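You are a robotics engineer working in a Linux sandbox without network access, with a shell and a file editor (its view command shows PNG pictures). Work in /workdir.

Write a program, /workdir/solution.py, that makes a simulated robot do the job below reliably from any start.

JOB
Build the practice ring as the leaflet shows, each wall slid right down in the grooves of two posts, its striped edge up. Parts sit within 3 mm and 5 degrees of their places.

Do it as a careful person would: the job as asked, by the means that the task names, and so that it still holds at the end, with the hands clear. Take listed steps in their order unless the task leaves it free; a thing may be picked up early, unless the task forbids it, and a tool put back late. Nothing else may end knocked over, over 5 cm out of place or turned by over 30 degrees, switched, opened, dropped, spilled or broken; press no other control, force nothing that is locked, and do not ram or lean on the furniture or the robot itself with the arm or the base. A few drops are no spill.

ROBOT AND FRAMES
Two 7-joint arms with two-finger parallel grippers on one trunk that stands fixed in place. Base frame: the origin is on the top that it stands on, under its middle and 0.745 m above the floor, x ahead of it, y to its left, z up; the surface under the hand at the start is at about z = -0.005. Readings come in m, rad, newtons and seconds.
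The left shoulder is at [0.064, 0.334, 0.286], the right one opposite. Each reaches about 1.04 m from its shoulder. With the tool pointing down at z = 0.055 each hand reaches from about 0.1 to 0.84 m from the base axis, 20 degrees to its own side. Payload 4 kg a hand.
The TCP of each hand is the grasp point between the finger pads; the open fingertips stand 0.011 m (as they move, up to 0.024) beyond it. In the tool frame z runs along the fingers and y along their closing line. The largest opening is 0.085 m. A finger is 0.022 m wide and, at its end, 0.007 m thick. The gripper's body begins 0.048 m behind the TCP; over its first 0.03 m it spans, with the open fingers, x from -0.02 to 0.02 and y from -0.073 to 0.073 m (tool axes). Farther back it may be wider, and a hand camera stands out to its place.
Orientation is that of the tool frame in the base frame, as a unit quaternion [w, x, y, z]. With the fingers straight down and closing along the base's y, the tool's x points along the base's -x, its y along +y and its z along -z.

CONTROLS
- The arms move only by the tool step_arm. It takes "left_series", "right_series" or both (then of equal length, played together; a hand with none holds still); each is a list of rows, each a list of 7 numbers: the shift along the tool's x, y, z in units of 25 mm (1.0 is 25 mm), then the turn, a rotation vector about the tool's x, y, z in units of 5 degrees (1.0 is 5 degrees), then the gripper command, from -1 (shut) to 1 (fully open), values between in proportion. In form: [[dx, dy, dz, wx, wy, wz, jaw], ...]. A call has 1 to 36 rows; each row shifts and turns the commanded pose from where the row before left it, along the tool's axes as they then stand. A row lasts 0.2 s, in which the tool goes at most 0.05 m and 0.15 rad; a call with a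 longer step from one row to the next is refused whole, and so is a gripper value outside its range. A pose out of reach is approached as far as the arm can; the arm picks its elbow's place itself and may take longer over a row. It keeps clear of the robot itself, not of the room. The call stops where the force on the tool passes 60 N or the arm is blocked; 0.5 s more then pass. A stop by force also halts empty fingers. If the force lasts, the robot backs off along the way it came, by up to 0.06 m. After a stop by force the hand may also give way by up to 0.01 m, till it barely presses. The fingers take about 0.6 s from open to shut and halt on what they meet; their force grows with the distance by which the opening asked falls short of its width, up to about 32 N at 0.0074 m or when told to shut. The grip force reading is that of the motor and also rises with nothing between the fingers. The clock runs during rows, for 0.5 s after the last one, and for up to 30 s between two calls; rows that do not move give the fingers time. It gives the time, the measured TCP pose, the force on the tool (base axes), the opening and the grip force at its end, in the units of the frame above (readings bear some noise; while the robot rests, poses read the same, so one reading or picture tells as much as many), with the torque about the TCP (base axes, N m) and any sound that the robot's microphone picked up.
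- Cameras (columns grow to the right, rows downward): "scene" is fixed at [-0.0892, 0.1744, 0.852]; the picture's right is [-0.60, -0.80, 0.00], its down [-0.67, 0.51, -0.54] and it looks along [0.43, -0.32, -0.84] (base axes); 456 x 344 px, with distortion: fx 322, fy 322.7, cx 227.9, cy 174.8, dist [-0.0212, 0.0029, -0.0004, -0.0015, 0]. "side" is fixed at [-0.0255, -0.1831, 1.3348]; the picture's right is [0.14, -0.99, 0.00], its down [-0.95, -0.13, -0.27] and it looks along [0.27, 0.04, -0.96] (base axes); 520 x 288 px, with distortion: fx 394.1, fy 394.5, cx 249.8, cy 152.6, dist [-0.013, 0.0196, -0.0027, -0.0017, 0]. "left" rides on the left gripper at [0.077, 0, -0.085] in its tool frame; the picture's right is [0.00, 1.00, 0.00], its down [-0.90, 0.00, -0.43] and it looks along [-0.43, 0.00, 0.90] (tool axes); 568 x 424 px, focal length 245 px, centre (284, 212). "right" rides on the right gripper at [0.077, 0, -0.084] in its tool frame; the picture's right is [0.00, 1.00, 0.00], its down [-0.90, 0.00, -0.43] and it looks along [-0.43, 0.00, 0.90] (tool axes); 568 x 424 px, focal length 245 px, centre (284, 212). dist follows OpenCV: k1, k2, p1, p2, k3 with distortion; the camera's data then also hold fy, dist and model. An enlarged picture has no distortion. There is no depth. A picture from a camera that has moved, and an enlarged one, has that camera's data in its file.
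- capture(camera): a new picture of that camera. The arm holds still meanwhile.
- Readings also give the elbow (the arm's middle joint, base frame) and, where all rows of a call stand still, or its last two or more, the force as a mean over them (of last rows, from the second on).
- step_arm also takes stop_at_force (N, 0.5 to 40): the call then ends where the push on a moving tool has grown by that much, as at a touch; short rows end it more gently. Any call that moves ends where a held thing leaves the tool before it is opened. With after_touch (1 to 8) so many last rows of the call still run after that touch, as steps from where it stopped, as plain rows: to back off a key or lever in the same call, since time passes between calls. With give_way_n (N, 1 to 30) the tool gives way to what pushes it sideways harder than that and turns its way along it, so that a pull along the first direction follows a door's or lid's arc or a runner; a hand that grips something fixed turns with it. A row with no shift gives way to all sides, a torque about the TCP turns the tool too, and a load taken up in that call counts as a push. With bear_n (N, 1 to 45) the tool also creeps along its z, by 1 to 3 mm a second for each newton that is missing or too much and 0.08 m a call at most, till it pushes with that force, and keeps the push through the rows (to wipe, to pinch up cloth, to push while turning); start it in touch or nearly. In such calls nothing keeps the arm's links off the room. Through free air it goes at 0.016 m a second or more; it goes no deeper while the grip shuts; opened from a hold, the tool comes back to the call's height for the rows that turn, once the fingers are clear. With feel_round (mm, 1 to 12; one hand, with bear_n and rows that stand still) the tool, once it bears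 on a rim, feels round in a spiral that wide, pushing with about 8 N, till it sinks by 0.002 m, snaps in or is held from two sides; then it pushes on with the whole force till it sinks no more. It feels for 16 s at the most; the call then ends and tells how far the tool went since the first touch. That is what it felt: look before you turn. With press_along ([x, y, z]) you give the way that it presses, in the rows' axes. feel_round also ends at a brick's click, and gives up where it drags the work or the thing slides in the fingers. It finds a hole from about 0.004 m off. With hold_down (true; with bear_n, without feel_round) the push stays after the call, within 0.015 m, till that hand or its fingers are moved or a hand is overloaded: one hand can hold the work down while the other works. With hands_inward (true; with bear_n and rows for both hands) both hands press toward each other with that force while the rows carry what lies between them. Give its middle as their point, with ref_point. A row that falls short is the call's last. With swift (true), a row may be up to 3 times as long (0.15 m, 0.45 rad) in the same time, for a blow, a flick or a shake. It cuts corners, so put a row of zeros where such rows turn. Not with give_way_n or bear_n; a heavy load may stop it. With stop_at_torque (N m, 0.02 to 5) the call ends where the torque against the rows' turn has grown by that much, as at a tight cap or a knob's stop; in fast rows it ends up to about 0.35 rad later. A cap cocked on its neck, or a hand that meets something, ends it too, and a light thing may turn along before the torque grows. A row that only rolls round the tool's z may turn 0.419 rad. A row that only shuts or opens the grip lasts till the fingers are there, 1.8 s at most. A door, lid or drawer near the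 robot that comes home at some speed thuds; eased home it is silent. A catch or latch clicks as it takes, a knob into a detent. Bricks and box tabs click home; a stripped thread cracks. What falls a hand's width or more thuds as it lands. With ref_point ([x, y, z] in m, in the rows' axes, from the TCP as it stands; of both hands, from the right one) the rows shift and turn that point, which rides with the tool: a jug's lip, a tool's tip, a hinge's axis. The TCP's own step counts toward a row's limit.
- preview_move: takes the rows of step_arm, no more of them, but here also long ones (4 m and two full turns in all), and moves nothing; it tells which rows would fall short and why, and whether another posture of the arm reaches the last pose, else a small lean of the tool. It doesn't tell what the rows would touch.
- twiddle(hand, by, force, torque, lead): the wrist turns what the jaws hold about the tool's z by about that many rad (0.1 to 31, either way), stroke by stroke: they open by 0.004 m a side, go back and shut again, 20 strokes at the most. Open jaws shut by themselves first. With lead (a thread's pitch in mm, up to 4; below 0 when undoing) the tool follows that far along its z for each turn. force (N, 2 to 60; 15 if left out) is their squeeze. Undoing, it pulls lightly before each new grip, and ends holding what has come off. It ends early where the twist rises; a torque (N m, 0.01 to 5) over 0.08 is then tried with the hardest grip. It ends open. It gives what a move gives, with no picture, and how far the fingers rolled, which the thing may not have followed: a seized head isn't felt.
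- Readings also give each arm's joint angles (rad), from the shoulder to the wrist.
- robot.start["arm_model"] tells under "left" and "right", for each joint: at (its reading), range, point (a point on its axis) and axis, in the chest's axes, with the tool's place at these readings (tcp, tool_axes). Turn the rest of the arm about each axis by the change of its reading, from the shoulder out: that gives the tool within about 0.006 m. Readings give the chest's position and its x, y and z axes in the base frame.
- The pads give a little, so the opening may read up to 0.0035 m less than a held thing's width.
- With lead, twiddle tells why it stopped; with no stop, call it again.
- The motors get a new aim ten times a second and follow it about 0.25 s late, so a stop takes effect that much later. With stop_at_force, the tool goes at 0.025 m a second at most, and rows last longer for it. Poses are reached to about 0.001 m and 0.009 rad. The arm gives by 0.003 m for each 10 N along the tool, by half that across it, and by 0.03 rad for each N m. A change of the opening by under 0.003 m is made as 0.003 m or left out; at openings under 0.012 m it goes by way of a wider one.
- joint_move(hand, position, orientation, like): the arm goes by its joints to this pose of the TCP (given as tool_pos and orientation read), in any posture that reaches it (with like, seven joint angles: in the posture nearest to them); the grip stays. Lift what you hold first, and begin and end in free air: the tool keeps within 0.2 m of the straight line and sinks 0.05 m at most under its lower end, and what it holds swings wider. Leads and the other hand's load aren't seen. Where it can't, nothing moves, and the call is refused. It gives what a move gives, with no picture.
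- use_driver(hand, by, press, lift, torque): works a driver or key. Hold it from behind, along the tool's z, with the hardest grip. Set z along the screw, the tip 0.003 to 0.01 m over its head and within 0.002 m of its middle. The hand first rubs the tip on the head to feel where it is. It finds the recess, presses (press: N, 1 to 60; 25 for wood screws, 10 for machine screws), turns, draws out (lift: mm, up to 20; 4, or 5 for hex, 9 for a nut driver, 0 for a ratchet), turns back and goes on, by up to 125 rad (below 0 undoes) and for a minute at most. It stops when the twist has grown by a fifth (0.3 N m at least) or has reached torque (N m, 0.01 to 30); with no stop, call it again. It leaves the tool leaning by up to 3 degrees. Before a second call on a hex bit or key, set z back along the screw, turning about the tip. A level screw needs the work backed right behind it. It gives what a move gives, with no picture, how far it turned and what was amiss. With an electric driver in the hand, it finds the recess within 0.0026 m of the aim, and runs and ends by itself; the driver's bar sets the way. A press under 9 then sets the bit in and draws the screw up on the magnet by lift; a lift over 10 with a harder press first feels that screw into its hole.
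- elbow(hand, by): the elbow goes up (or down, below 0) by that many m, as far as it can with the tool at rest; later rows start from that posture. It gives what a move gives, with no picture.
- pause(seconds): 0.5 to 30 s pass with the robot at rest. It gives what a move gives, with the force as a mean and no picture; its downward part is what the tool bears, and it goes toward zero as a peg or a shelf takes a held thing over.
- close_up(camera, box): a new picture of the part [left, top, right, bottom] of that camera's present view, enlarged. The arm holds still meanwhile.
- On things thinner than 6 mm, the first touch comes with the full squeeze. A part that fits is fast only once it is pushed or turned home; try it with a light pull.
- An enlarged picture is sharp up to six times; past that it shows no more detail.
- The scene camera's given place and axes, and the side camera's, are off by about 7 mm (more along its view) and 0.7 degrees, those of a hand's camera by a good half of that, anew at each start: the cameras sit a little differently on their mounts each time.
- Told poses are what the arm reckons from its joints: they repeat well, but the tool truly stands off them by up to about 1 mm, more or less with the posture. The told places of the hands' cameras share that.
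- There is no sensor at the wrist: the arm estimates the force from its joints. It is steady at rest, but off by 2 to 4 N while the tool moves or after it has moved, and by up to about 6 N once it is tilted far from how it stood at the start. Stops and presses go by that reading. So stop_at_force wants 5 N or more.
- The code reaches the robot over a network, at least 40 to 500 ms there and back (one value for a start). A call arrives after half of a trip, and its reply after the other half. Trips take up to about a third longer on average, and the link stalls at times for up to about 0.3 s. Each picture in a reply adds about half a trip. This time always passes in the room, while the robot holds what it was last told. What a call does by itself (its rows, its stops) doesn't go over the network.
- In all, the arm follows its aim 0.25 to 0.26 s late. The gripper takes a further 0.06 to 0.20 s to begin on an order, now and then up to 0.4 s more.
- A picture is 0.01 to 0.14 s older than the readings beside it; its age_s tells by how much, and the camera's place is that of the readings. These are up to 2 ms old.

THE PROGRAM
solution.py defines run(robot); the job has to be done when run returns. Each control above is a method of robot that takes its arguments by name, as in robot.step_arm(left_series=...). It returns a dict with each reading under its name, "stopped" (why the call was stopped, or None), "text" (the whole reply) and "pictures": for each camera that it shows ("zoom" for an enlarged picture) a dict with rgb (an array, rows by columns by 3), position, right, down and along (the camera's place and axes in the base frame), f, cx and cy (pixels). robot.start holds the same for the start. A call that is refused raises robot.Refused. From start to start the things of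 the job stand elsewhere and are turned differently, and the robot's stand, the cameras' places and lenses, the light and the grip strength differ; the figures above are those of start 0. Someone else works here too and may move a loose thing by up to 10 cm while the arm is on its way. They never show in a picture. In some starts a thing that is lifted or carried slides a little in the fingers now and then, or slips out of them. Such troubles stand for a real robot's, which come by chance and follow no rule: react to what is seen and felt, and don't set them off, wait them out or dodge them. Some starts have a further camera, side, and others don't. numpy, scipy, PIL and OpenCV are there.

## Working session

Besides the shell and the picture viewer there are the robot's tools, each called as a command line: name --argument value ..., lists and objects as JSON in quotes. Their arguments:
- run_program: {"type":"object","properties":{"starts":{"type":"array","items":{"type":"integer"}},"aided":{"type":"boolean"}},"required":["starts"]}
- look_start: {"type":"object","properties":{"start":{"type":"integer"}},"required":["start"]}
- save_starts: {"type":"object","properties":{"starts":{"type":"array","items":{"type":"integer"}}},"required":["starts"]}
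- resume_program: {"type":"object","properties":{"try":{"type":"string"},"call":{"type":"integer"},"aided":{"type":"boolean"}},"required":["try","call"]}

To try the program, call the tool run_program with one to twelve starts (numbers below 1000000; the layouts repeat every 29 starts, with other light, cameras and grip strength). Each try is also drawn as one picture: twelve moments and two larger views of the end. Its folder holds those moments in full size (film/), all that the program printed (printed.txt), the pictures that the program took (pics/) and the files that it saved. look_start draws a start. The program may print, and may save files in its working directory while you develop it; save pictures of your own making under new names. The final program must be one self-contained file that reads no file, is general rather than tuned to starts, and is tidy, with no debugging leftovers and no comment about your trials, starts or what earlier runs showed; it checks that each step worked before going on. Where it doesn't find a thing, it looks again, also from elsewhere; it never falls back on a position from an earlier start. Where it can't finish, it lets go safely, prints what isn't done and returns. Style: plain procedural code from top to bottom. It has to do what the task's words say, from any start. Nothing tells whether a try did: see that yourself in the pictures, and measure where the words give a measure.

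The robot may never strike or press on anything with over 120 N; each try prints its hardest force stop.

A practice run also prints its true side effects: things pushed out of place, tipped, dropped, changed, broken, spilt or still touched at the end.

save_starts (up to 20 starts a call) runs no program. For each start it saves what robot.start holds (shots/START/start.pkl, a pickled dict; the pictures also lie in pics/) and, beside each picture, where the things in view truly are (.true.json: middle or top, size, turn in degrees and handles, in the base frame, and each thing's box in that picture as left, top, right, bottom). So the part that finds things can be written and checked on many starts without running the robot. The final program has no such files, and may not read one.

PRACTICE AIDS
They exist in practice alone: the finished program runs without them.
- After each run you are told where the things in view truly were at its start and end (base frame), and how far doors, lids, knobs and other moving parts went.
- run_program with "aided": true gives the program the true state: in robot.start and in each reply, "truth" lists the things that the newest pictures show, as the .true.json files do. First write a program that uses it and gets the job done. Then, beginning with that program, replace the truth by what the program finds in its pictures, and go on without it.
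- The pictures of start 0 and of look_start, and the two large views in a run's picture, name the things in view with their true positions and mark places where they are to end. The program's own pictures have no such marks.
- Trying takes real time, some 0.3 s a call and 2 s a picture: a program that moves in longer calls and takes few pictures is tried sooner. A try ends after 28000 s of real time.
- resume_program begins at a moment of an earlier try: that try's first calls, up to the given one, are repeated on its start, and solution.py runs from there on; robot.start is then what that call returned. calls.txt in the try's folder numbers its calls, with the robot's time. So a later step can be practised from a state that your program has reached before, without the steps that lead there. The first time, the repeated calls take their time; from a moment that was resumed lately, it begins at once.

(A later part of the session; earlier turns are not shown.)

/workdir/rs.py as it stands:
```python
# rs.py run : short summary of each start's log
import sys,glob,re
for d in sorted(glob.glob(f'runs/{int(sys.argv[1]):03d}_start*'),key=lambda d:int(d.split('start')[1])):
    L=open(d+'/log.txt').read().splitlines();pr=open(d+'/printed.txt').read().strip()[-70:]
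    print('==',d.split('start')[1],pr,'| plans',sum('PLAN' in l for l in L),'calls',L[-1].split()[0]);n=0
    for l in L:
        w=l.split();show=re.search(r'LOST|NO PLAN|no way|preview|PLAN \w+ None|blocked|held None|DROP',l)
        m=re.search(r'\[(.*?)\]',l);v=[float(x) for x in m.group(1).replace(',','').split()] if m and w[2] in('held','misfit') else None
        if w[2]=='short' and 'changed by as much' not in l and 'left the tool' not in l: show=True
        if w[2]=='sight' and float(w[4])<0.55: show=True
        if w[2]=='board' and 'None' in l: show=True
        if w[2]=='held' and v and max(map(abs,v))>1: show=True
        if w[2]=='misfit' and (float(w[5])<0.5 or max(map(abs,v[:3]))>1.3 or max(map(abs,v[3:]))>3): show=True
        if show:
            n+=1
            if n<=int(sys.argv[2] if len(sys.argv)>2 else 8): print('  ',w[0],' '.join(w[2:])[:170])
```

```bash
cd /workdir; sed -i "s/LOST|NO PLAN/refused|PLAN pass|LOST|NO PLAN/" rs.py; python3 rs.py 15 42 | cut -c1-150; grep -n -i "stop" runs/015_start0/calls.txt | head -5
```

```text
== 0 The ring is built. | plans 17 calls 1106
   194 sight lid 0.186 [-0.6 1.83 -0.01 -0 0 16.02]
   343 board 0.082 None
   419 board 0.083 None
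   471 LOST wall [0.439 -0.266 0.129]
   523 short right the force on the tool passed its limit at 120 N (the readings are from after the stop) [-23.54 6.26 42.03 -0.41 3.48 4.3]
   524 short right None [-10.11 4.19 18.17 -1.04 -3.34 -0.8]
   542 short left the force on the tool passed its limit at 60 N (the readings are from after the stop) [-36.84 -5.71 45.51 -0.16 -0.18 0.68]
   543 short left None [11.06 1.26 -5.15 -0.59 1.13 0.5]
   550 short left None [-17.26 -3.19 21.82 1.55 -1.6 1.99]
   551 short left None [14.19 -3.18 -23.59 -1.58 1.42 -1.88]
   565 short right the arm was blocked (hand on something outside) [-14.25 11.29 37.99 -1.73 4.4 0.89]
   580 short left the force on the tool passed its limit at 68 N (the readings are from after the stop) [-101.1 -15.27 83.54 3.45 -1.5 5.15]
   589 short left the force on the tool passed its limit at 76 N (the readings are from after the stop) [-42.27 1.3 54.3 -0.4 1.42 1.57]
   590 short left None [11.44 -1.92 -6.79 -0.45 0.36 0.81]
   684 LOST wall [0.477 -0.213 0.33]
   718 short left swing stopped (left hand): the force on the tool passed its limit at 81 N (the readings are from
   721 short left the force on the tool passed its limit at 76 N (the readings are from after the stop) [-47.58 -34.54 98.68 4.62 -12.58 -3.67]
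   727 short left swing stopped (left hand): the force on the tool passed its limit at 65 N (the readings are from
   736 short right the force on the tool passed its limit at 60 N (the readings are from after the stop) [-30 -0.11 28.29 0.2 0.15 0.05]
   740 short right the arm was blocked (hand on something outside) [-27.62 -2.36 35.55 0.16 0.57 0.78]
   743 short right the force on the tool passed its limit at 61 N (the readings are from after the stop) [-32.86 14.12 50.96 -5.72 -1.91 -0.96]
   746 short right the force on the tool passed its limit at 60 N (the readings are from after the stop) [-31.95 12.66 50.64 -5.92 -1.93 -1.27]
   750 short right the arm was blocked (hand on something outside) [-24.72 2.15 25.84 0.46 2.36 0.8]
   754 short right the force on the tool passed its limit at 349 N (the readings are from after the stop) [-2.67 -0.29 7.99 1.16 2.3 0.77]
   762 short left swing stopped (left hand): the force on the tool passed its limit at 116 N (the readings are fro
   770 short right swing stopped (right hand): the force on the tool passed its limit at 104 N (the readings are fr
   777 short left swing stopped (left hand): the force on the tool passed its limit at 76 N (the readings are from
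   781 short left the force on the tool passed its limit at 64 N (the readings are from after the stop) [-23.99 -8.99 27.83 4.41 4.51 3.15]
   784 short left None [-4.52 -3.4 9.84 1.32 0.63 0.41]
   785 short left None [6.41 -0.8 -8.5 -1.3 -0.73 -0.37]
   787 short left swing stopped (left hand): the force on the tool passed its limit at 60 N (the readings are from
   790 short left the force on the tool passed its limit at 64 N (the readings are from after the stop) [-37.98 -17.97 118.8 3.06 -6.99 0.6]
   796 short left swing stopped (left hand): the force on the tool passed its limit at 63 N (the readings are from
   797 short left None [0.67 -0.71 0.23 2.41 1.71 1.9]
   816 PLAN wall None pass right 7.841 [466.1 -278.6 24.37 -49.63 94.23 -93.22] [75 -11 0 0 127 127]
   833 PLAN pass wall 3 left 4.745 [280 -120 151.1 -44.77 0 -0.03]
   858 refused left [0.297 -0.136 0.372] [-0.796 0.218 0 1.668 -0.674 0.953 2.333]
   858 no way left [0.452 -0.264 0.101] [-0.99 1.254 0 0.338 0.003 1.557 2.126]
   858 no way left [0.475 -0.264 0.101] [-0.959 1.346 0 0.127 -0.004 1.661 -0.986]
   858 no way left [0.453 -0.336 0.101] [-1.039 1.367 0 0.097 0.003 1.686 2.077]
   858 no way left [0.477 -0.336 0.102] [-1.011 1.368 0 0.096 -0.003 1.671 -1.036]
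   862 short left None [0.86 -7.36 -5.68 0.3 0.06 0.17]
== 5 Not in place: wall 3 | plans 12 calls 544
   238 held 0.880 [-0.27 -0.18 -8.13 -0.19 -0.34 0.01]
   255 misfit post 4 0.000 [-0 -0 0 0 -0 0]
   263 misfit post 4 0.000 [0 0 0 -0 -0 0]
   269 misfit post 4 0.000 [0 0 0 -0 0 -0]
   275 misfit post 4 0.000 [0 0 -0 -0 0 0]
   334 held 0.990 [0.86 0.03 -14.44 -0.06 0 0.02]
   340 board 0.060 None
   368 board 0.250 None
   390 LOST wall [0.536 -0.549 0.139]
   544 NO PLAN
== 11 The ring is built. | plans 14 calls 720
   240 board 0.063 None
   340 board 0.101 None
   364 LOST wall [0.341 0.086 0.135]
   464 LOST wall [0.252 -0.141 0.131]
   533 LOST wall [0.295 -0.111 0.131]
   595 PLAN wall None pass right 9.630 [307.2 -82.5 22.46 -105.7 15.44 0.96] [75 -9 -3 -74 -0 0]
   610 PLAN pass wall 2 left 2.156 [360 0 160.5 -52.98 0 -0.12]
   694 misfit the tyre 0.700 [-0.28 -0.08 1.93 0.04 -0.03 0]
   698 misfit post 2 0.000 [0 -0 0 0 -0 -0]
   712 misfit the tyre 0.700 [-0.26 -0.07 2.01 0.04 -0.03 0]
```

View /workdir/runs/015_start0/film.png

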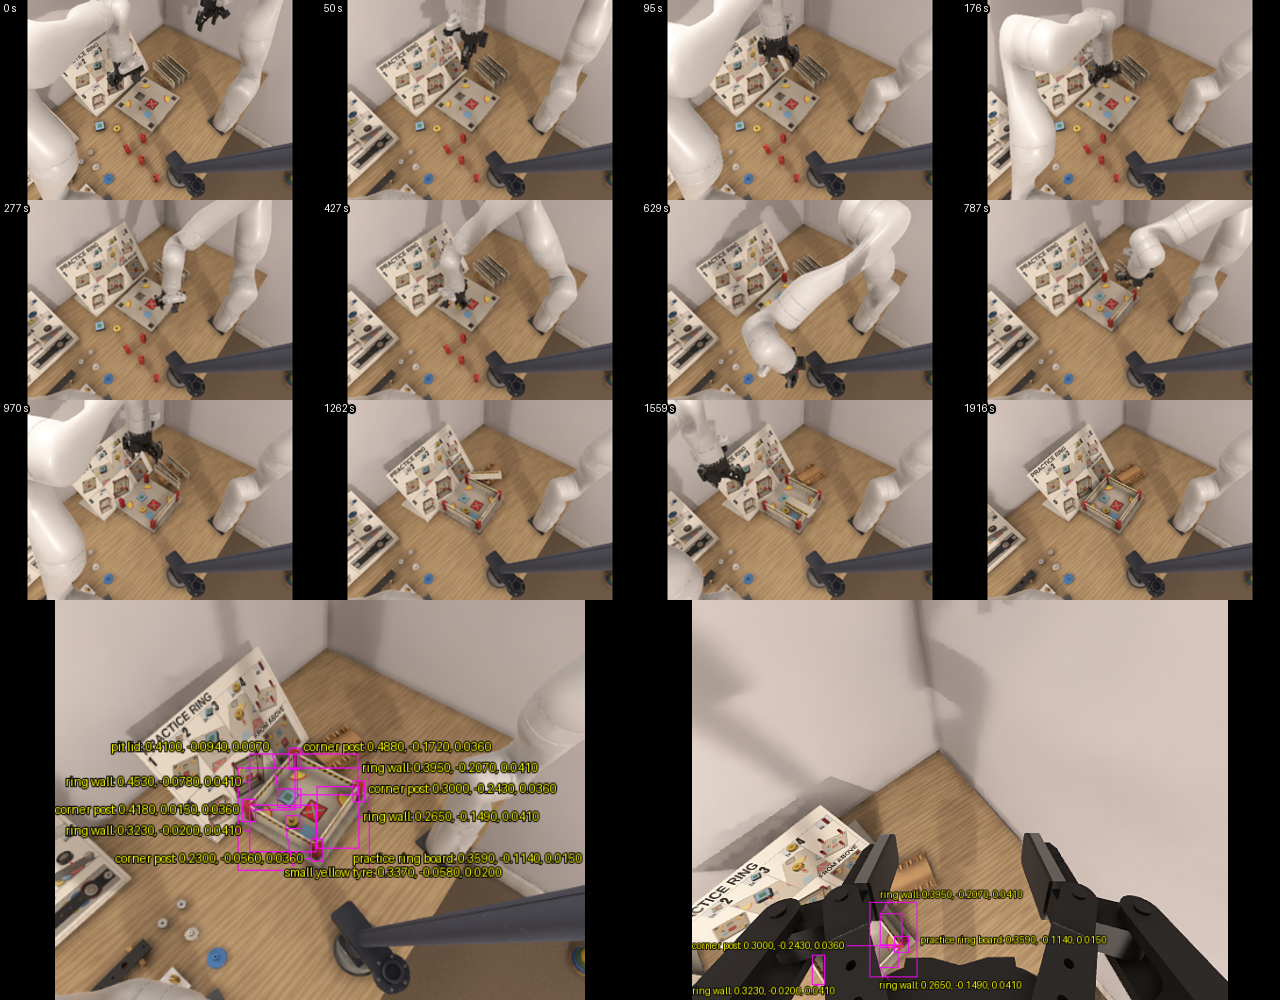

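```bash
cd /workdir && ls && wc -l src/* && cat src/00* src/05* src/10* src/20*
```

```text
D1.pkl
base.py
build.sh
cal9.pkl
collect1.py
dev.py
ed.py
h1.py
h2.py
kin.py
lay.py
lib.py
m.py
m.sh
m1.py
m2.py
m3.py
mont.py
pics
pm.py
rs.py
runs
shots
sol_v1.py
solution.py
src
src_v1
start0
summ.py
summ.txt
t1.py
t10.py
t11.py
t12.py
t13.py
t14.py
t15.py
t16.py
t17.py
t2.py
t3.py
t4.py
t5.py
t6.py
t7.py
t8.py
t9.py
v
   53 src/00_head.py
   47 src/05_dbg.py
   49 src/10_geom.py
  144 src/20_motion.py
  182 src/30_vision.py
   92 src/40_board.py
  299 src/50_find.py
  127 src/55_measure.py
  303 src/60_plan.py
  220 src/70_look.py
  271 src/80_handle.py
   90 src/90_run.py
 1877 total
"""Builds the practice ring: lid into the pit, tyre onto the peg, four posts, four walls.

The hand cameras are calibrated on the board's print. Each part is found, measured from close
by, gripped, measured again in the fingers, lined up by sight, fed in by feel and checked.
Lengths are in metres, angles in radians, poses are 4 x 4 matrices in the base frame.
"""
import functools
import itertools

import cv2
import numpy as np
from numpy.linalg import inv, norm
from scipy.ndimage import gaussian_filter, gaussian_filter1d, map_coordinates
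from scipy.optimize import least_squares, linear_sum_assignment
from scipy.spatial.transform import Rotation

MM = 0.001
DEG = np.pi / 180

# The robot.
HANDS = ("left", "right")
SHOULDER = {"left": np.array([0.06, 0.33, 0.286]), "right": np.array([0.06, -0.33, 0.286])}
UPPER_ARM, FOREARM, WRIST_TO_TCP = 0.421, 0.314, 0.309
JOINT_SENSE = {"left": np.array([-1, 1, 1, 1, 1, 1, 1]), "right": np.array([1, 1, -1, 1, -1, 1, -1])}
FULL_OPENING = 0.085
FINGERS_DOWN = np.diag([-1.0, 1.0, -1.0, 1.0])
CAMERA_PLACE = np.array([0.077, 0.0, -0.086])
CAMERA_BOX = ((0.0725, 0, -0.105), (0.0325, 0.025, 0.03))
PICTURE_SIZE = np.array([568, 424])

# The kit. A part's frame lies in its middle, the board's in the middle of its top face.
# A post's grooves face its +x and +y; a wall runs along its x.
BOARD_HALF, BOARD_THICK, HOLE_DEPTH, PEG_HEIGHT = 0.125, 0.018, 0.014, 0.022
PIT, PEG = (0.0, 0.055), (-0.06, 0.0)
SOCKETS = ((-0.1, -0.1), (0.1, -0.1), (0.1, 0.1), (-0.1, 0.1))
HALF = {"lid": np.array([0.022, 0.022, 0.008]), "tyre": np.array([0.016, 0.016, 0.007]),
        "post": np.array([0.010, 0.010, 0.037]), "wall": np.array([0.0955, 0.002, 0.028])}
SAME_TURN = {"lid": 90, "tyre": 30, "post": 360, "wall": 180}
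TYRE_HOLE, HOLDER_FLOOR = 0.0059, 0.012
BAND_HALF, BAND_LOW, BAND_HIGH, STRIPES = 0.0846, 0.0121, 0.0233, 10
SIDES = np.array([[1.0, 0, 0], [0, 1, 0], [-1, 0, 0], [0, -1, 0]])
UP = np.array([0, 0, 1.0])
SIGHTS = np.array([[0, 0, -1], [0.54, 0, -0.84], [-0.15, 0.52, -0.84], [-0.15, -0.52, -0.84]])

# Typical colours, used only for the direction in which colour changes across an edge.
GREY, DARK, WHITE, WOOD = (165, 155, 140), (65, 55, 52), (215, 205, 190), (150, 120, 82)
RED, BLUE, GREEN, YELLOW = (185, 52, 50), (120, 155, 185), (70, 105, 75), (205, 185, 75)

# The part of the table that is searched and mapped.
AREA_LOW, AREA_HIGH = np.array([-0.2, -0.95]), np.array([0.9, 0.75])
ROUGH_TABLE, TRAVEL_HEIGHT, BACK_OFF = -0.005, 0.105, 0.03
NO_PLAN = 50
MAP_CELL, MAP_LEVELS = 0.005, 0.006 + 0.02 * np.arange(15)
#DBG<
job_debug = {}
LOG, FITS = [], []


def freeze(view):
    kept = {key: value for key, value in view.items() if key not in ("rgb", "hues", "open")}
    return dict(kept, open=cv2.imencode(".png", view["open"].astype(np.uint8))[1])


def record(views, **rest):
    import sys
    new = dict(rest, views=[freeze(view) for view in views], by=sys._getframe(2).f_code.co_name)
    if FITS and FITS[-1]["views"][-1]["call"] == views[-1]["call"] and FITS[-1]["by"] == new["by"]:
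        new = max(FITS.pop(), new, key=lambda fit: fit["share"])
    FITS.append(new)


def save_debug(job):
    import pickle
    open("log.txt", "w").write("\n".join(LOG) + "\n")
    pickle.dump(FITS, open("fits.pkl", "wb"))
    pickle.dump({key: value for key, value in job.items() if key not in ("robot", "room")}, open("job.pkl", "wb"))


def log(job, *items):
    def show(x):
        if isinstance(x, np.ndarray):
            return "[" + " ".join("%.4g" % round(v, 3) for v in x.ravel()) + "]"
        return "%.3f" % x if isinstance(x, (float, np.floating)) else str(x)
    LOG.append("%4d %6.1f " % (job.get("calls", [0])[0], job["reading"].get("time", 0)) + " ".join(map(show, items)))


def mmdeg(pose):
    return (to_vector(pose) * np.repeat([1000, 1 / DEG], 3)).round(2)


class Counted:
    def __init__(self, robot, calls):
        self.robot, self.calls, self.start, self.Refused = robot, calls, robot.start, robot.Refused

    def __getattr__(self, name):
        def call(**kw):
            self.calls[0] += 1
            return getattr(self.robot, name)(**kw)
        return call
#DBG>
# ---------------------------------------------------------------- geometry

def frame(place=(0, 0, 0), yaw=0.0):
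    """A 4 x 4 pose from a place and a turn about the vertical."""
    pose = np.eye(4)
    pose[:2, :2] = [[np.cos(yaw), -np.sin(yaw)], [np.sin(yaw), np.cos(yaw)]]
    pose[:3, 3] = place
    return pose


def from_vector(vector):
    """A pose from a shift and a rotation vector."""
    pose = np.eye(4)
    pose[:3, :3] = cv2.Rodrigues(np.array(vector[3:], float))[0]
    pose[:3, 3] = vector[:3]
    return pose


def to_vector(pose):
    return np.r_[pose[:3, 3], Rotation.from_matrix(pose[:3, :3]).as_rotvec()]


def turn(x=0.0, y=0.0, z=0.0):
    return from_vector([0, 0, 0, x, y, z])


def shift(x=0.0, y=0.0, z=0.0):
    return frame((x, y, z))


def apply(pose, points):
    return np.asarray(points, float) @ pose[:3, :3].T + pose[:3, 3]


def yaw_of(pose):
    return np.arctan2(pose[1, 0] - pose[0, 1], pose[0, 0] + pose[1, 1])


def tilt_of(pose):
    return np.arccos(np.clip(pose[2, 2], -1, 1))


def wrap(angle, period=2 * np.pi):
    return (angle + period / 2) % period - period / 2


def unit(vectors):
    vectors = np.asarray(vectors, float)
    return vectors / np.maximum(norm(vectors, axis=-1, keepdims=True), 1e-12)
# ---------------------------------------------------------------- moving the arms

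def tool_down(place, yaw, pitch=0.0):
    """A tool pose with the fingers down, turned by yaw and leaning about the closing line."""
    return frame(place, yaw) @ FINGERS_DOWN @ turn(y=pitch)


def tool_now(job, hand):
    w, x, y, z = job["reading"][hand + "_orientation"]
    pose = frame(job["reading"][hand + "_tool_pos"])
    pose[:3, :3] = Rotation.from_quat([x, y, z, w]).as_matrix()
    return pose


def opening_now(job, hand):
    return job["reading"][hand + "_grip_width"]


def wrist_offset(hand, pose):
    return pose[:3, 3] - WRIST_TO_TCP * pose[:3, 2] - SHOULDER[hand]


def elbow_offset(wrist):
    """Where the elbow stands from the shoulder when it is as high as it can be."""
    span = np.clip(norm(wrist), UPPER_ARM - FOREARM + MM, UPPER_ARM + FOREARM - MM)
    line, along = unit(wrist), (UPPER_ARM ** 2 - FOREARM ** 2 + span ** 2) / (2 * span)
    return along * line + np.sqrt(UPPER_ARM ** 2 - along ** 2) * unit(UP - line[2] * line)


def posture(hand, pose):
    """The joint angles for a tool pose, with the elbow up and the wrist untwisted."""
    wrist = wrist_offset(hand, pose)
    bearing = np.arctan2(wrist[1], wrist[0])
    wrist = np.array([norm(wrist[:2]), 0, wrist[2]])
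    elbow = elbow_offset(wrist)
    upper, fore = np.arctan2(elbow[0], elbow[2]), np.arctan2(wrist[0] - elbow[0], wrist[2] - elbow[2])
    rest = turn(y=-fore) @ frame(yaw=-bearing) @ pose
    side = np.copysign(1, rest[0, 2])
    return np.array([bearing, upper, 0, fore - upper, np.arctan2(side * rest[1, 2], side * rest[0, 2]),
                     side * tilt_of(rest), np.arctan2(-side * rest[2, 1], side * rest[2, 0])])


def tool_at(hand, joints):
    pose = frame(SHOULDER[hand])
    for roll, bend, length in zip(joints[::2], joints[1::2], (UPPER_ARM, FOREARM, WRIST_TO_TCP)):
        pose = pose @ frame(yaw=roll) @ turn(y=bend) @ shift(z=length)
    return pose @ frame(yaw=joints[6] + np.pi)


def glide(start, goal, step=0.04, angle=0.13):
    """Evenly spaced poses on the direct way, without the start."""
    spin = to_vector(inv(start) @ goal)[3:]
    way = goal[:3, 3] - start[:3, 3]
    count = max(1, int(np.ceil(max(norm(way) / step, norm(spin) / angle))))
    return [shift(*way * k / count) @ start @ turn(*spin * k / count) for k in range(1, count + 1)]


def rows_along(start, poses, opening):
    jaw = float(np.clip(2 * opening / FULL_OPENING - 1, -1, 1))
    rows = []
    for before, after in zip([start] + poses, poses):
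        step = to_vector(inv(before) @ after)
        rows.append([*map(float, step[:3] / 0.025), *map(float, step[3:] / (5 * DEG)), jaw])
    return rows


def can_follow(job, hand, poses):
    """Asks the robot whether the arm gets through these poses from where it stands."""
    keep = np.unique(np.linspace(0, len(poses) - 1, 36).round().astype(int))
    rows = rows_along(job["aim"][hand], [poses[k] for k in keep], job["opening"][hand])
    try:
        text = job["robot"].preview_move(**{hand + "_series": rows})["text"]
    except job["robot"].Refused:
        log(job, "preview refused")  #DBG
        return False
    if "fall short" in text: log(job, "preview", len(rows), text[:260].replace("\n", " "))  #DBG
    return "fall short" not in text


def follow(job, hand, poses, rest=0, stop_at_force=None):
    """Drives through the poses, then rests for some rows.

    Tells whether the hand got there and still has what it held.
    """
    poses = list(poses) or [job["aim"][hand]]
    poses += [poses[-1]] * rest
    options = {"stop_at_force": stop_at_force} if stop_at_force else {}
    for first in range(0, len(poses), 36):
        chunk = poses[first:first + 36]
        rows = rows_along(job["aim"][hand], chunk, job["opening"][hand])
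        job["reading"] = job["robot"].step_arm(**{hand + "_series": rows}, **options)
        now = tool_now(job, hand)
        miss = to_vector(inv(now) @ chunk[-1])
        short = job["reading"]["stopped"] or norm(miss[:3]) > 9 * MM or norm(miss[3:]) > 3 * DEG
        # Rows count from the commanded pose, which the readings scatter around in free air.
        scatter = np.repeat([0.6 * MM, 0.3 * DEG], 3)
        free = now @ from_vector(np.clip(miss * np.repeat([0.75, 0.9], 3), -scatter, scatter))
        job["aim"][hand] = now if short else chunk[-1] if stop_at_force else free
        if short: log(job, "short", hand, str(job["reading"]["stopped"]).split("): ")[-1].split(";")[0], mmdeg(from_vector(miss)))  #DBG
        if has_slipped(job, hand) or short:
            return False
    return True


def swing(job, hand, pose, joints):
    """Goes to a pose by the joints. Tells whether the hand got there and still has what it held."""
    x, y, z, w = Rotation.from_matrix(pose[:3, :3]).as_quat().tolist()
    try:
        job["reading"] = job["robot"].joint_move(hand=hand, position=pose[:3, 3].tolist(), orientation=[w, x, y, z],
                                                 like=(joints * JOINT_SENSE[hand]).tolist())
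    except job["robot"].Refused:
        log(job, "refused", hand, pose[:3, 3], joints)  #DBG
        return False
    job["aim"][hand] = tool_now(job, hand) if job["reading"]["stopped"] else pose
    if job["reading"]["stopped"]: log(job, "short", hand, "swing", str(job["reading"]["stopped"])[:90])  #DBG
    return not has_slipped(job, hand) and not job["reading"]["stopped"]


def has_slipped(job, hand):
    """Keeps track of the held part. If it is gone, the loose parts nearby need a new look."""
    part = job["held"][hand]
    if not part:
        return False
    part["pose"] = tool_now(job, hand) @ part["in hand"]
    if opening_now(job, hand) > 1.5 * MM:
        return False
    log(job, "LOST", part["kind"], part["pose"][:3, 3])  #DBG
    job["held"][hand] = None
    forget(job, part)
    for other in job["parts"]:
        if not other["seated"] and norm(other["pose"][:2, 3] - part["pose"][:2, 3]) < 0.22:
            other["measured"] = False
    return True


def forget(job, part):
    job["parts"] = [other for other in job["parts"] if other is not part]
    if part["real"]:
        job["last seen"][part["kind"]] = part["pose"][:2, 3]


def set_opening(job, hand, opening):
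    job["opening"][hand] = opening
    follow(job, hand, [], rest=1)
```

```bash
cd /workdir && cat src/60*
```

```text
# ---------------------------------------------------------------- choosing poses and ways

def hand_points(opening):
    """Points on the fingers, the camera and the wrist, in the tool frame."""
    points = [box_points(middle, half, 0.55 * half[0] + MM) for middle, half in finger_boxes(opening)]
    points.append(box_points(*CAMERA_BOX, 0.02))
    angles = np.arange(0, 360, 20) * DEG
    for back in np.arange(0.078, 0.36, 0.025):
        radius = 0.06 if 0.14 < back < 0.2 else 0.047
        points.append(np.column_stack([radius * np.cos(angles), radius * np.sin(angles), 0 * angles - back]))
    return np.vstack(points)


def carried_points(job, hand):
    """Points on the hand and on what it holds, in the tool frame."""
    held = job["held"][hand]
    if not held:
        return hand_points(job["opening"][hand])
    return np.vstack([hand_points(held["width"]), apply(held["in hand"], box_points(0, HALF[held["kind"]], 0.008))])


def arm_cost(job, hand, pose):
    """How close the arm's links come to the mast and the room's walls."""
    wrist = wrist_offset(hand, pose)
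    elbow = elbow_offset(wrist)
    links = SHOULDER[hand] + np.vstack([np.linspace(0.5 * elbow, elbow, 6), np.linspace(elbow, wrist, 9)])
    mast = box_distance(robot_boxes()[:3], links)
    return np.inf if mast < 0.065 else 3 * ramp(-mast, -0.13, -0.06) + 50 * max(0, 0.1 - clutter_distance(job, links + 0.06 * UP))


def reach_cost(job, hand, pose):
    """How near the pose lies to the arm's limits; infinite beyond them."""
    wrist = wrist_offset(hand, pose)
    span, (bend, roll) = norm(wrist), abs(posture(hand, pose)[5:])
    if not 0.245 < span < 0.722 or norm(wrist[:2]) < 0.1 or roll > 168 * DEG or bend > 113 * DEG:
        return np.inf
    return (ramp(-span, -0.29, -0.245) + ramp(span, 0.66, 0.722) + ramp(bend, 95 * DEG, 113 * DEG)
            + ramp(-bend, -20 * DEG, 0) + ramp(roll, 135 * DEG, 168 * DEG) + 0.3 * span + arm_cost(job, hand, pose))


def crowding(job, points, skip=()):
    """How close the points come to anything; infinite where they would touch."""
    things, robot = box_distance(kit_boxes(job, skip), points), box_distance(robot_boxes(), points)
    if things < 1.5 * MM or robot < 6 * MM or box_distance(floor_boxes(job), points) < 0.3 * MM:
        return np.inf
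    clutter = clutter_distance(job, points)
    return (2 * ramp(-things, -0.009, 0) ** 2 + 3 * ramp(-robot, -0.04, 0) ** 2
            + 2 * ramp(-clutter, -0.02, 0) + 60 * max(0, -clutter))


def raised(job, pose, points, extra=0.0):
    """The pose lifted until all the points pass over the kit."""
    return shift(z=max(0, table_height(job) + TRAVEL_HEIGHT + extra - apply(pose, points)[:, 2].min())) @ pose


def find_way(job, hand, goal):
    """Stages (pose, joints) from over the hand's place to over the goal, clear of things, or None."""
    start, held = job["aim"][hand], job["held"][hand]
    points = carried_points(job, hand)[::3]
    stops = [None] if job["board"] is None else [None, job["board"][:2, 3], SHOULDER[hand][:2] * 0.4 + [0.22, 0]]
    best, least = None, 12
    for extra, stop in itertools.product((0, 0.07, 0.2), stops):
        first, last = raised(job, start, points, extra), raised(job, goal, points, extra)
        marks = [posture(hand, first), posture(hand, last)]
        if np.allclose(first, start, atol=0.01):
            marks[0] = job["reading"][hand + "_joint angles"] * JOINT_SENSE[hand]
        if stop is not None:
            turning = posture(hand, tool_down((*stop, min(first[2, 3], last[2, 3], 0.4)), 0))
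            marks[1:1] = [np.r_[turning[:6], mark[6]] for mark in marks]
        path = marks[:1]
        for before, after in zip(marks, marks[1:]):
            count = 1 + int(np.max(abs(after - before) / [0.7, 0.45, 0.7, 0.45, 0.45, 0.45, 1.2]))
            path += list(np.linspace(before, after, 4 * count + 1)[1:])
        poses = [first] + [raised(job, tool_at(hand, joints), points, extra) for joints in path[1:-1]] + [last]
        costs = [crowding(job, apply(pose, points), [held]) + arm_cost(job, hand, pose) for pose in poses]
        cost = max(costs) + np.mean(costs) + 8 * extra + 0.4 * (stop is not None)
        if cost < least and all(0.24 < norm(wrist_offset(hand, pose)) < 0.73 for pose in poses):
            best, least = list(zip(poses, path))[::4], cost
        if least < 0.4:
            break
    return best


def travel(job, hand, goal):
    """Takes the hand to the goal, with the other one parked. Tells whether it got there."""
    way = find_way(job, hand, goal)
    if way is None:
        log(job, "no way", hand, goal[:3, 3], posture(hand, goal))  #DBG
        return False
    if job["busy"] not in (None, hand) and not job["held"][job["busy"]]:
        park(job, job["busy"])
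    job["busy"] = hand
    if not follow(job, hand, glide(job["aim"][hand], way[0][0], 0.03)):
        return False
    for pose, joints in way[1:]:
        start = job["aim"][hand]
        if not swing(job, hand, pose, joints):
            if norm(job["reading"][hand + "_wrist_force"]) > 10:
                follow(job, hand, glide(job["aim"][hand], start, 0.015)[:3])
            return False
    return follow(job, hand, glide(job["aim"][hand], goal, 0.03), rest=1)


def park(job, hand):
    if not travel(job, hand, job["park"][hand]):
        follow(job, hand, glide(job["aim"][hand], raised(job, job["aim"][hand], hand_points(0), 0.2), 0.015), stop_at_force=20)
        travel(job, hand, job["park"][hand])
    job["busy"] = None


# ---------------------------------------------------------------- choosing grips and places

def tip_places(kind, pitch):
    """Where the fingertips may end on a part at this pitch: along, up and what speaks against it."""
    slant, side = abs(np.sin(pitch)), np.sign(pitch)
    if kind == "post":
        standing = [(-0.016 * np.sin(pitch), 0.02 - 0.016 * np.cos(pitch), 0)]
        lying = [(-side * (0.008 - 0.011 * np.cos(pitch)), up, 0.2 + 20 * abs(up - 0.006)) for up in (0.006, 0.024, -0.022)]
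        return standing * int(abs(pitch) < 50 * DEG) + lying * int(abs(pitch) > 40 * DEG)
    if abs(pitch) > 50 * DEG:
        return [] if kind == "wall" else [(0, 0, 0)]
    if kind == "wall":
        return [(along, up + 0.024 * slant, 30 * abs(along + 0.012) + 150 * (up - 0.002))
                for along in (-0.012, -0.04, 0.03, -0.07, 0.07) for up in (0.002, 0.017)[:1 + int(slant < 0.1)]]
    return [(0, (-0.005 if kind == "tyre" else -0.003) + 0.011 * slant, 0)]


def edge_grips():
    """Ways to hold a lying wall from edge to edge: the fingertips' pose, the width and a cost."""
    found = []
    for along, roll, depth, pitch in itertools.product(np.arange(-0.075, 0.08, 0.025), np.arange(-32, 33, 8) * DEG,
                                                       (0.002, 0.0034, 0.009), np.array([0, -12, 12, -30, 30]) * DEG):
        if depth > 0.011 * abs(np.sin(pitch)):
            tips = turn(x=np.pi / 2 + roll) @ tool_down((along, 0, 0.002 - depth - HALF["wall"][2] * abs(np.sin(roll))), 0, pitch)
            width = 2 * HALF["wall"][1:] @ [abs(np.sin(roll)), np.cos(roll)]
            found.append((tips, width, 20 * abs(abs(along) - 0.04) + 5 * abs(roll) + 2 * abs(pitch) + 0.004 / depth))
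    return found


@functools.cache
def grips(kind):
    """Ways to hold a part: the tool's pose in its frame, the width held and a cost."""
    found = edge_grips() if kind == "wall" else []
    for pitch in np.array([0, -12, 12, -24, 24, -36, 36, -48, 48, -60, 60, -90, 90]) * DEG:
        found += [(tool_down((along, 0, up), 0, pitch), 2 * HALF[kind][1], cost) for along, up, cost in tip_places(kind, pitch)]
    if kind == "post":
        found += [(tool_down((-0.006, 0, 0), 0, np.pi / 2) @ turn(z=np.pi / 2), 2 * HALF[kind][2], 1)]
    spins = [turn(x=flip) @ frame(yaw=yaw * DEG) for flip in (0, np.pi) for yaw in range(0, 360, {"tyre": 30, "wall": 180}.get(kind, 90))]
    return [{"pose": spin @ tips @ shift(z=-fingertip(width)), "width": width, "cost": cost}
            for spin in spins for tips, width, cost in found]


def gape(width):
    """The opening with which the fingers pass round a part."""
    return min(width + 0.013, FULL_OPENING)


def hold_cost(job, hand, tool, width, part, known):
    """What speaks against coming down to this tool pose and leaving it again."""
    if tool[2, 2] > -np.cos(62 * DEG):
        return np.inf
    beside = part["real"] and bool(holders(job, part) or norm(part["pose"][:3, 3] - tool[:3, 3]) < 0.14)
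    key = (hand, width, beside and id(part), *(tool.round(4) + 0.0).ravel())
    if width not in known:
        known[width] = np.vstack([hand_points(gape(width)), hand_points(width)[::2]])
    if key not in known:
        cost = ((np.pi - tilt_of(tool)) / (30 * DEG)) ** 2 + reach_cost(job, hand, tool)
        if cost < np.inf:
            around = apply(tool, known[width])
            back = around[::3] - BACK_OFF * tool[:3, 2]
            cost += crowding(job, np.vstack([around, around[::3] + 0.04 * UP, back, back + 0.06 * UP]), [part] * int(beside))
            cost += 0.1 * reach_cost(job, hand, shift(z=0.07) @ tool)
            cost += 4 * sum(hand == other and norm(to_vector(inv(pose) @ tool) / np.repeat([0.02, 0.3], 3)) < 1
                            for other, pose in job["failed"])
        known[key] = cost if cost < 11 else np.inf
    return known[key]


def free_places(job, part, places):
    """The places on which no other loose part lies."""
    loose = [(other["pose"], HALF[other["kind"]], 0) for other in job["parts"] if not other["seated"] and other is not part]
    points = box_points(0, HALF[part["kind"]], 0.01)
    return [place for place in places if box_distance(loose, apply(job["board"] @ place["pose"], points)) > 2 * MM]


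def placings(job, hand, part, grip, places, known, so_far=0.0):
    """Plans that bring the part, held in this way, to one of the places."""
    found = []
    for place, spin in itertools.product(places, range(0, 360, SAME_TURN[part["kind"]])):
        goal = place["pose"] @ frame(yaw=spin * DEG)
        tool = job["board"] @ shift(z=place["let go"]) @ goal @ grip["pose"]
        cost = so_far + hold_cost(job, hand, tool, grip["width"], part, known)
        cost += 0.1 * (hand != job["busy"]) + (place["entry"] > 0) * ((np.pi - tilt_of(tool)) / (36 * DEG)) ** 4
        if cost < np.inf:
            found.append({"cost": cost, "hand": hand, "part": part, "grip": grip, "place": place, "goal": goal, "tool": tool})
    return found


def pickings(job, parts, known):
    """Plans that only pick up one of the parts."""
    found = []
    for part, hand in itertools.product(parts, sorted(job["calibrated"])):
        for grip in grips(part["kind"]):
            cost = grip["cost"] + hold_cost(job, hand, part["pose"] @ grip["pose"], grip["width"], part, known)
            if cost < np.inf:
                found.append({"cost": cost, "hand": hand, "part": part, "grip": grip, "place": None})
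    return found


def plans(job, parts, places, known):
    """Plans that bring one of the parts to one of the places in one grip."""
    free = {id(part): free_places(job, part, places) for part in parts}
    return [plan for first in pickings(job, parts, known)
            for plan in placings(job, first["hand"], first["part"], first["grip"], free[id(first["part"])], known, first["cost"])]


def cheapest(options):
    return min(options, key=lambda plan: plan["cost"], default={"cost": NO_PLAN})


def new_place(name, kind, pose, entry=0.0, let_go=0.0):
    """A place in the board's frame. Coming from above, the part meets its seat entry metres
    before it is home, and the fingers open let_go metres before."""
    return {"name": name, "kind": kind, "pose": pose, "entry": entry, "let go": let_go, "part": None}


def ring_places():
    """Where the parts belong, in the leaflet's order."""
    places = [new_place("the lid", "lid", frame((*PIT, HALF["lid"][2] - HOLE_DEPTH)), HOLE_DEPTH, 0.01),
              new_place("the tyre", "tyre", frame((*PEG, HALF["tyre"][2])), PEG_HEIGHT)]
    for k, corner in enumerate(SOCKETS):
        places.append(new_place(f"post {k + 1}", "post", frame((*corner, HALF["post"][2] - HOLE_DEPTH), k * np.pi / 2), HOLE_DEPTH))
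    for k in range(4):
        pose = frame(yaw=k * np.pi / 2) @ shift(0, SOCKETS[0][1], HALF["wall"][2])
        places.append(new_place(f"wall {k + 1}", "wall", pose, 2 * HALF["post"][2] - HOLE_DEPTH))
    return places


def rest_places(job, kind):
    """Places where a part can be stood upright, to be gripped anew."""
    if kind == "wall":
        return [new_place(None, kind, inv(job["board"]) @ slot, 0.015) for slot in job["holder"]]
    spots = np.array([(0.065, -0.01, 0.03), (0.03, -0.085, 0.03), (-0.055, 0.055, 0.03), (0.05, 0.04, 0.03)])
    x, y, _ = max(spots, key=lambda spot: min(0.039, box_distance(kit_boxes(job), apply(job["board"], [spot]))))
    return [new_place(None, kind, frame((x, y, HALF[kind][2]), yaw * DEG)) for yaw in range(0, 360 if kind == "post" else 90, 45)]


def choose(job, parts, places):
    """The next move: a part to its place or, where that is awkward, to a rest or to the other hand."""
    if not parts:
        return None
    known, kind = {}, parts[0]["kind"]
    options = plans(job, parts, places, known)
    best = [[cheapest(plan for plan in options if plan["part"] is part and plan["place"] is place) for place in places]
            for part in parts]
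    plan = cheapest(best[row][column] for row, column in zip(*linear_sum_assignment([[plan["cost"] for plan in row] for row in best])))
    if plan["cost"] > 3.5:
        onward = {}
        for first in plans(job, parts, rest_places(job, kind), known):
            rest = first["place"]
            if id(rest) not in onward:
                resting = {"kind": kind, "pose": job["board"] @ rest["pose"], "real": False}
                onward[id(rest)] = cheapest(plans(job, [resting], places, known))["cost"]
            options.append(dict(first, cost=first["cost"] + 1.5 + onward[id(rest)]))
        plan = cheapest(options + [dict(first, cost=first["cost"] + 6) for first in pickings(job, parts, known)])
    return plan if plan["cost"] < NO_PLAN else None


def meeting_pose(job, part, tools):
    """The best pose in the air for a part at which both hands are, given their poses in its frame."""
    across = unit(tools["right"][:3, 2] - tools["left"][:3, 2])
    axis = np.cross(across, [0, 1, 0]) + 1e-9 * UP
    lined_up = turn(*unit(axis) * np.arctan2(norm(axis), across[1]))
    points = np.vstack([apply(tool, hand_points(0.06)[::4]) for tool in tools.values()] + [box_corners(HALF[part["kind"]])])
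    options = []
    for x, y, extra, roll in itertools.product((0.28, 0.36, 0.44), (-0.12, 0, 0.12), (0.02, 0.12), range(0, 360, 20)):
        pose = raised(job, shift(x, y) @ turn(y=roll * DEG) @ lined_up, points, extra)
        cost = 5 * extra + sum(reach_cost(job, hand, pose @ tool @ shift(z=back)) / 2 + (pose @ tool)[2, 2] + 1
                               for hand, tool in tools.items() for back in (0, -0.08))
        if cost < np.inf:
            options.append({"cost": cost + crowding(job, apply(pose, points), [part]), "pose": pose})
    return cheapest(options)


def plan_hand_over(job, giver, places):
    """A plan for the other hand to take the held part and, if it can, to place it. None if there is none."""
    part, taker, known = job["held"][giver], HANDS[giver == "left"], {}
    giving = inv(part["in hand"])
    boxes, free = hand_boxes(giving, part["width"]) + hand_boxes(giving, gape(part["width"])), free_places(job, part, places)
    options = []
    for grip in grips(part["kind"]):
        if grip["width"] == 2 * HALF[part["kind"]][1]:
            gap = box_distance(boxes, apply(grip["pose"], hand_points(gape(grip["width"]))))
            cost = grip["cost"] + 2 * ramp(-gap, -0.02, -0.005)
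            if gap > 0.005:
                passing_on = {"cost": cost + 8, "hand": taker, "part": part, "grip": grip, "place": None}
                options.append(cheapest([passing_on] + placings(job, taker, part, grip, free * (taker in job["calibrated"]), known, cost)))
    best = cheapest([])
    for plan in sorted(options, key=lambda plan: plan["cost"])[:40]:
        if plan["cost"] + 2.5 < best["cost"]:
            meeting = meeting_pose(job, part, {giver: giving, taker: plan["grip"]["pose"]})
            best = cheapest([best, dict(plan, cost=plan["cost"] + meeting["cost"], meeting=meeting.get("pose"))])
    return best if best["cost"] < NO_PLAN else None
```

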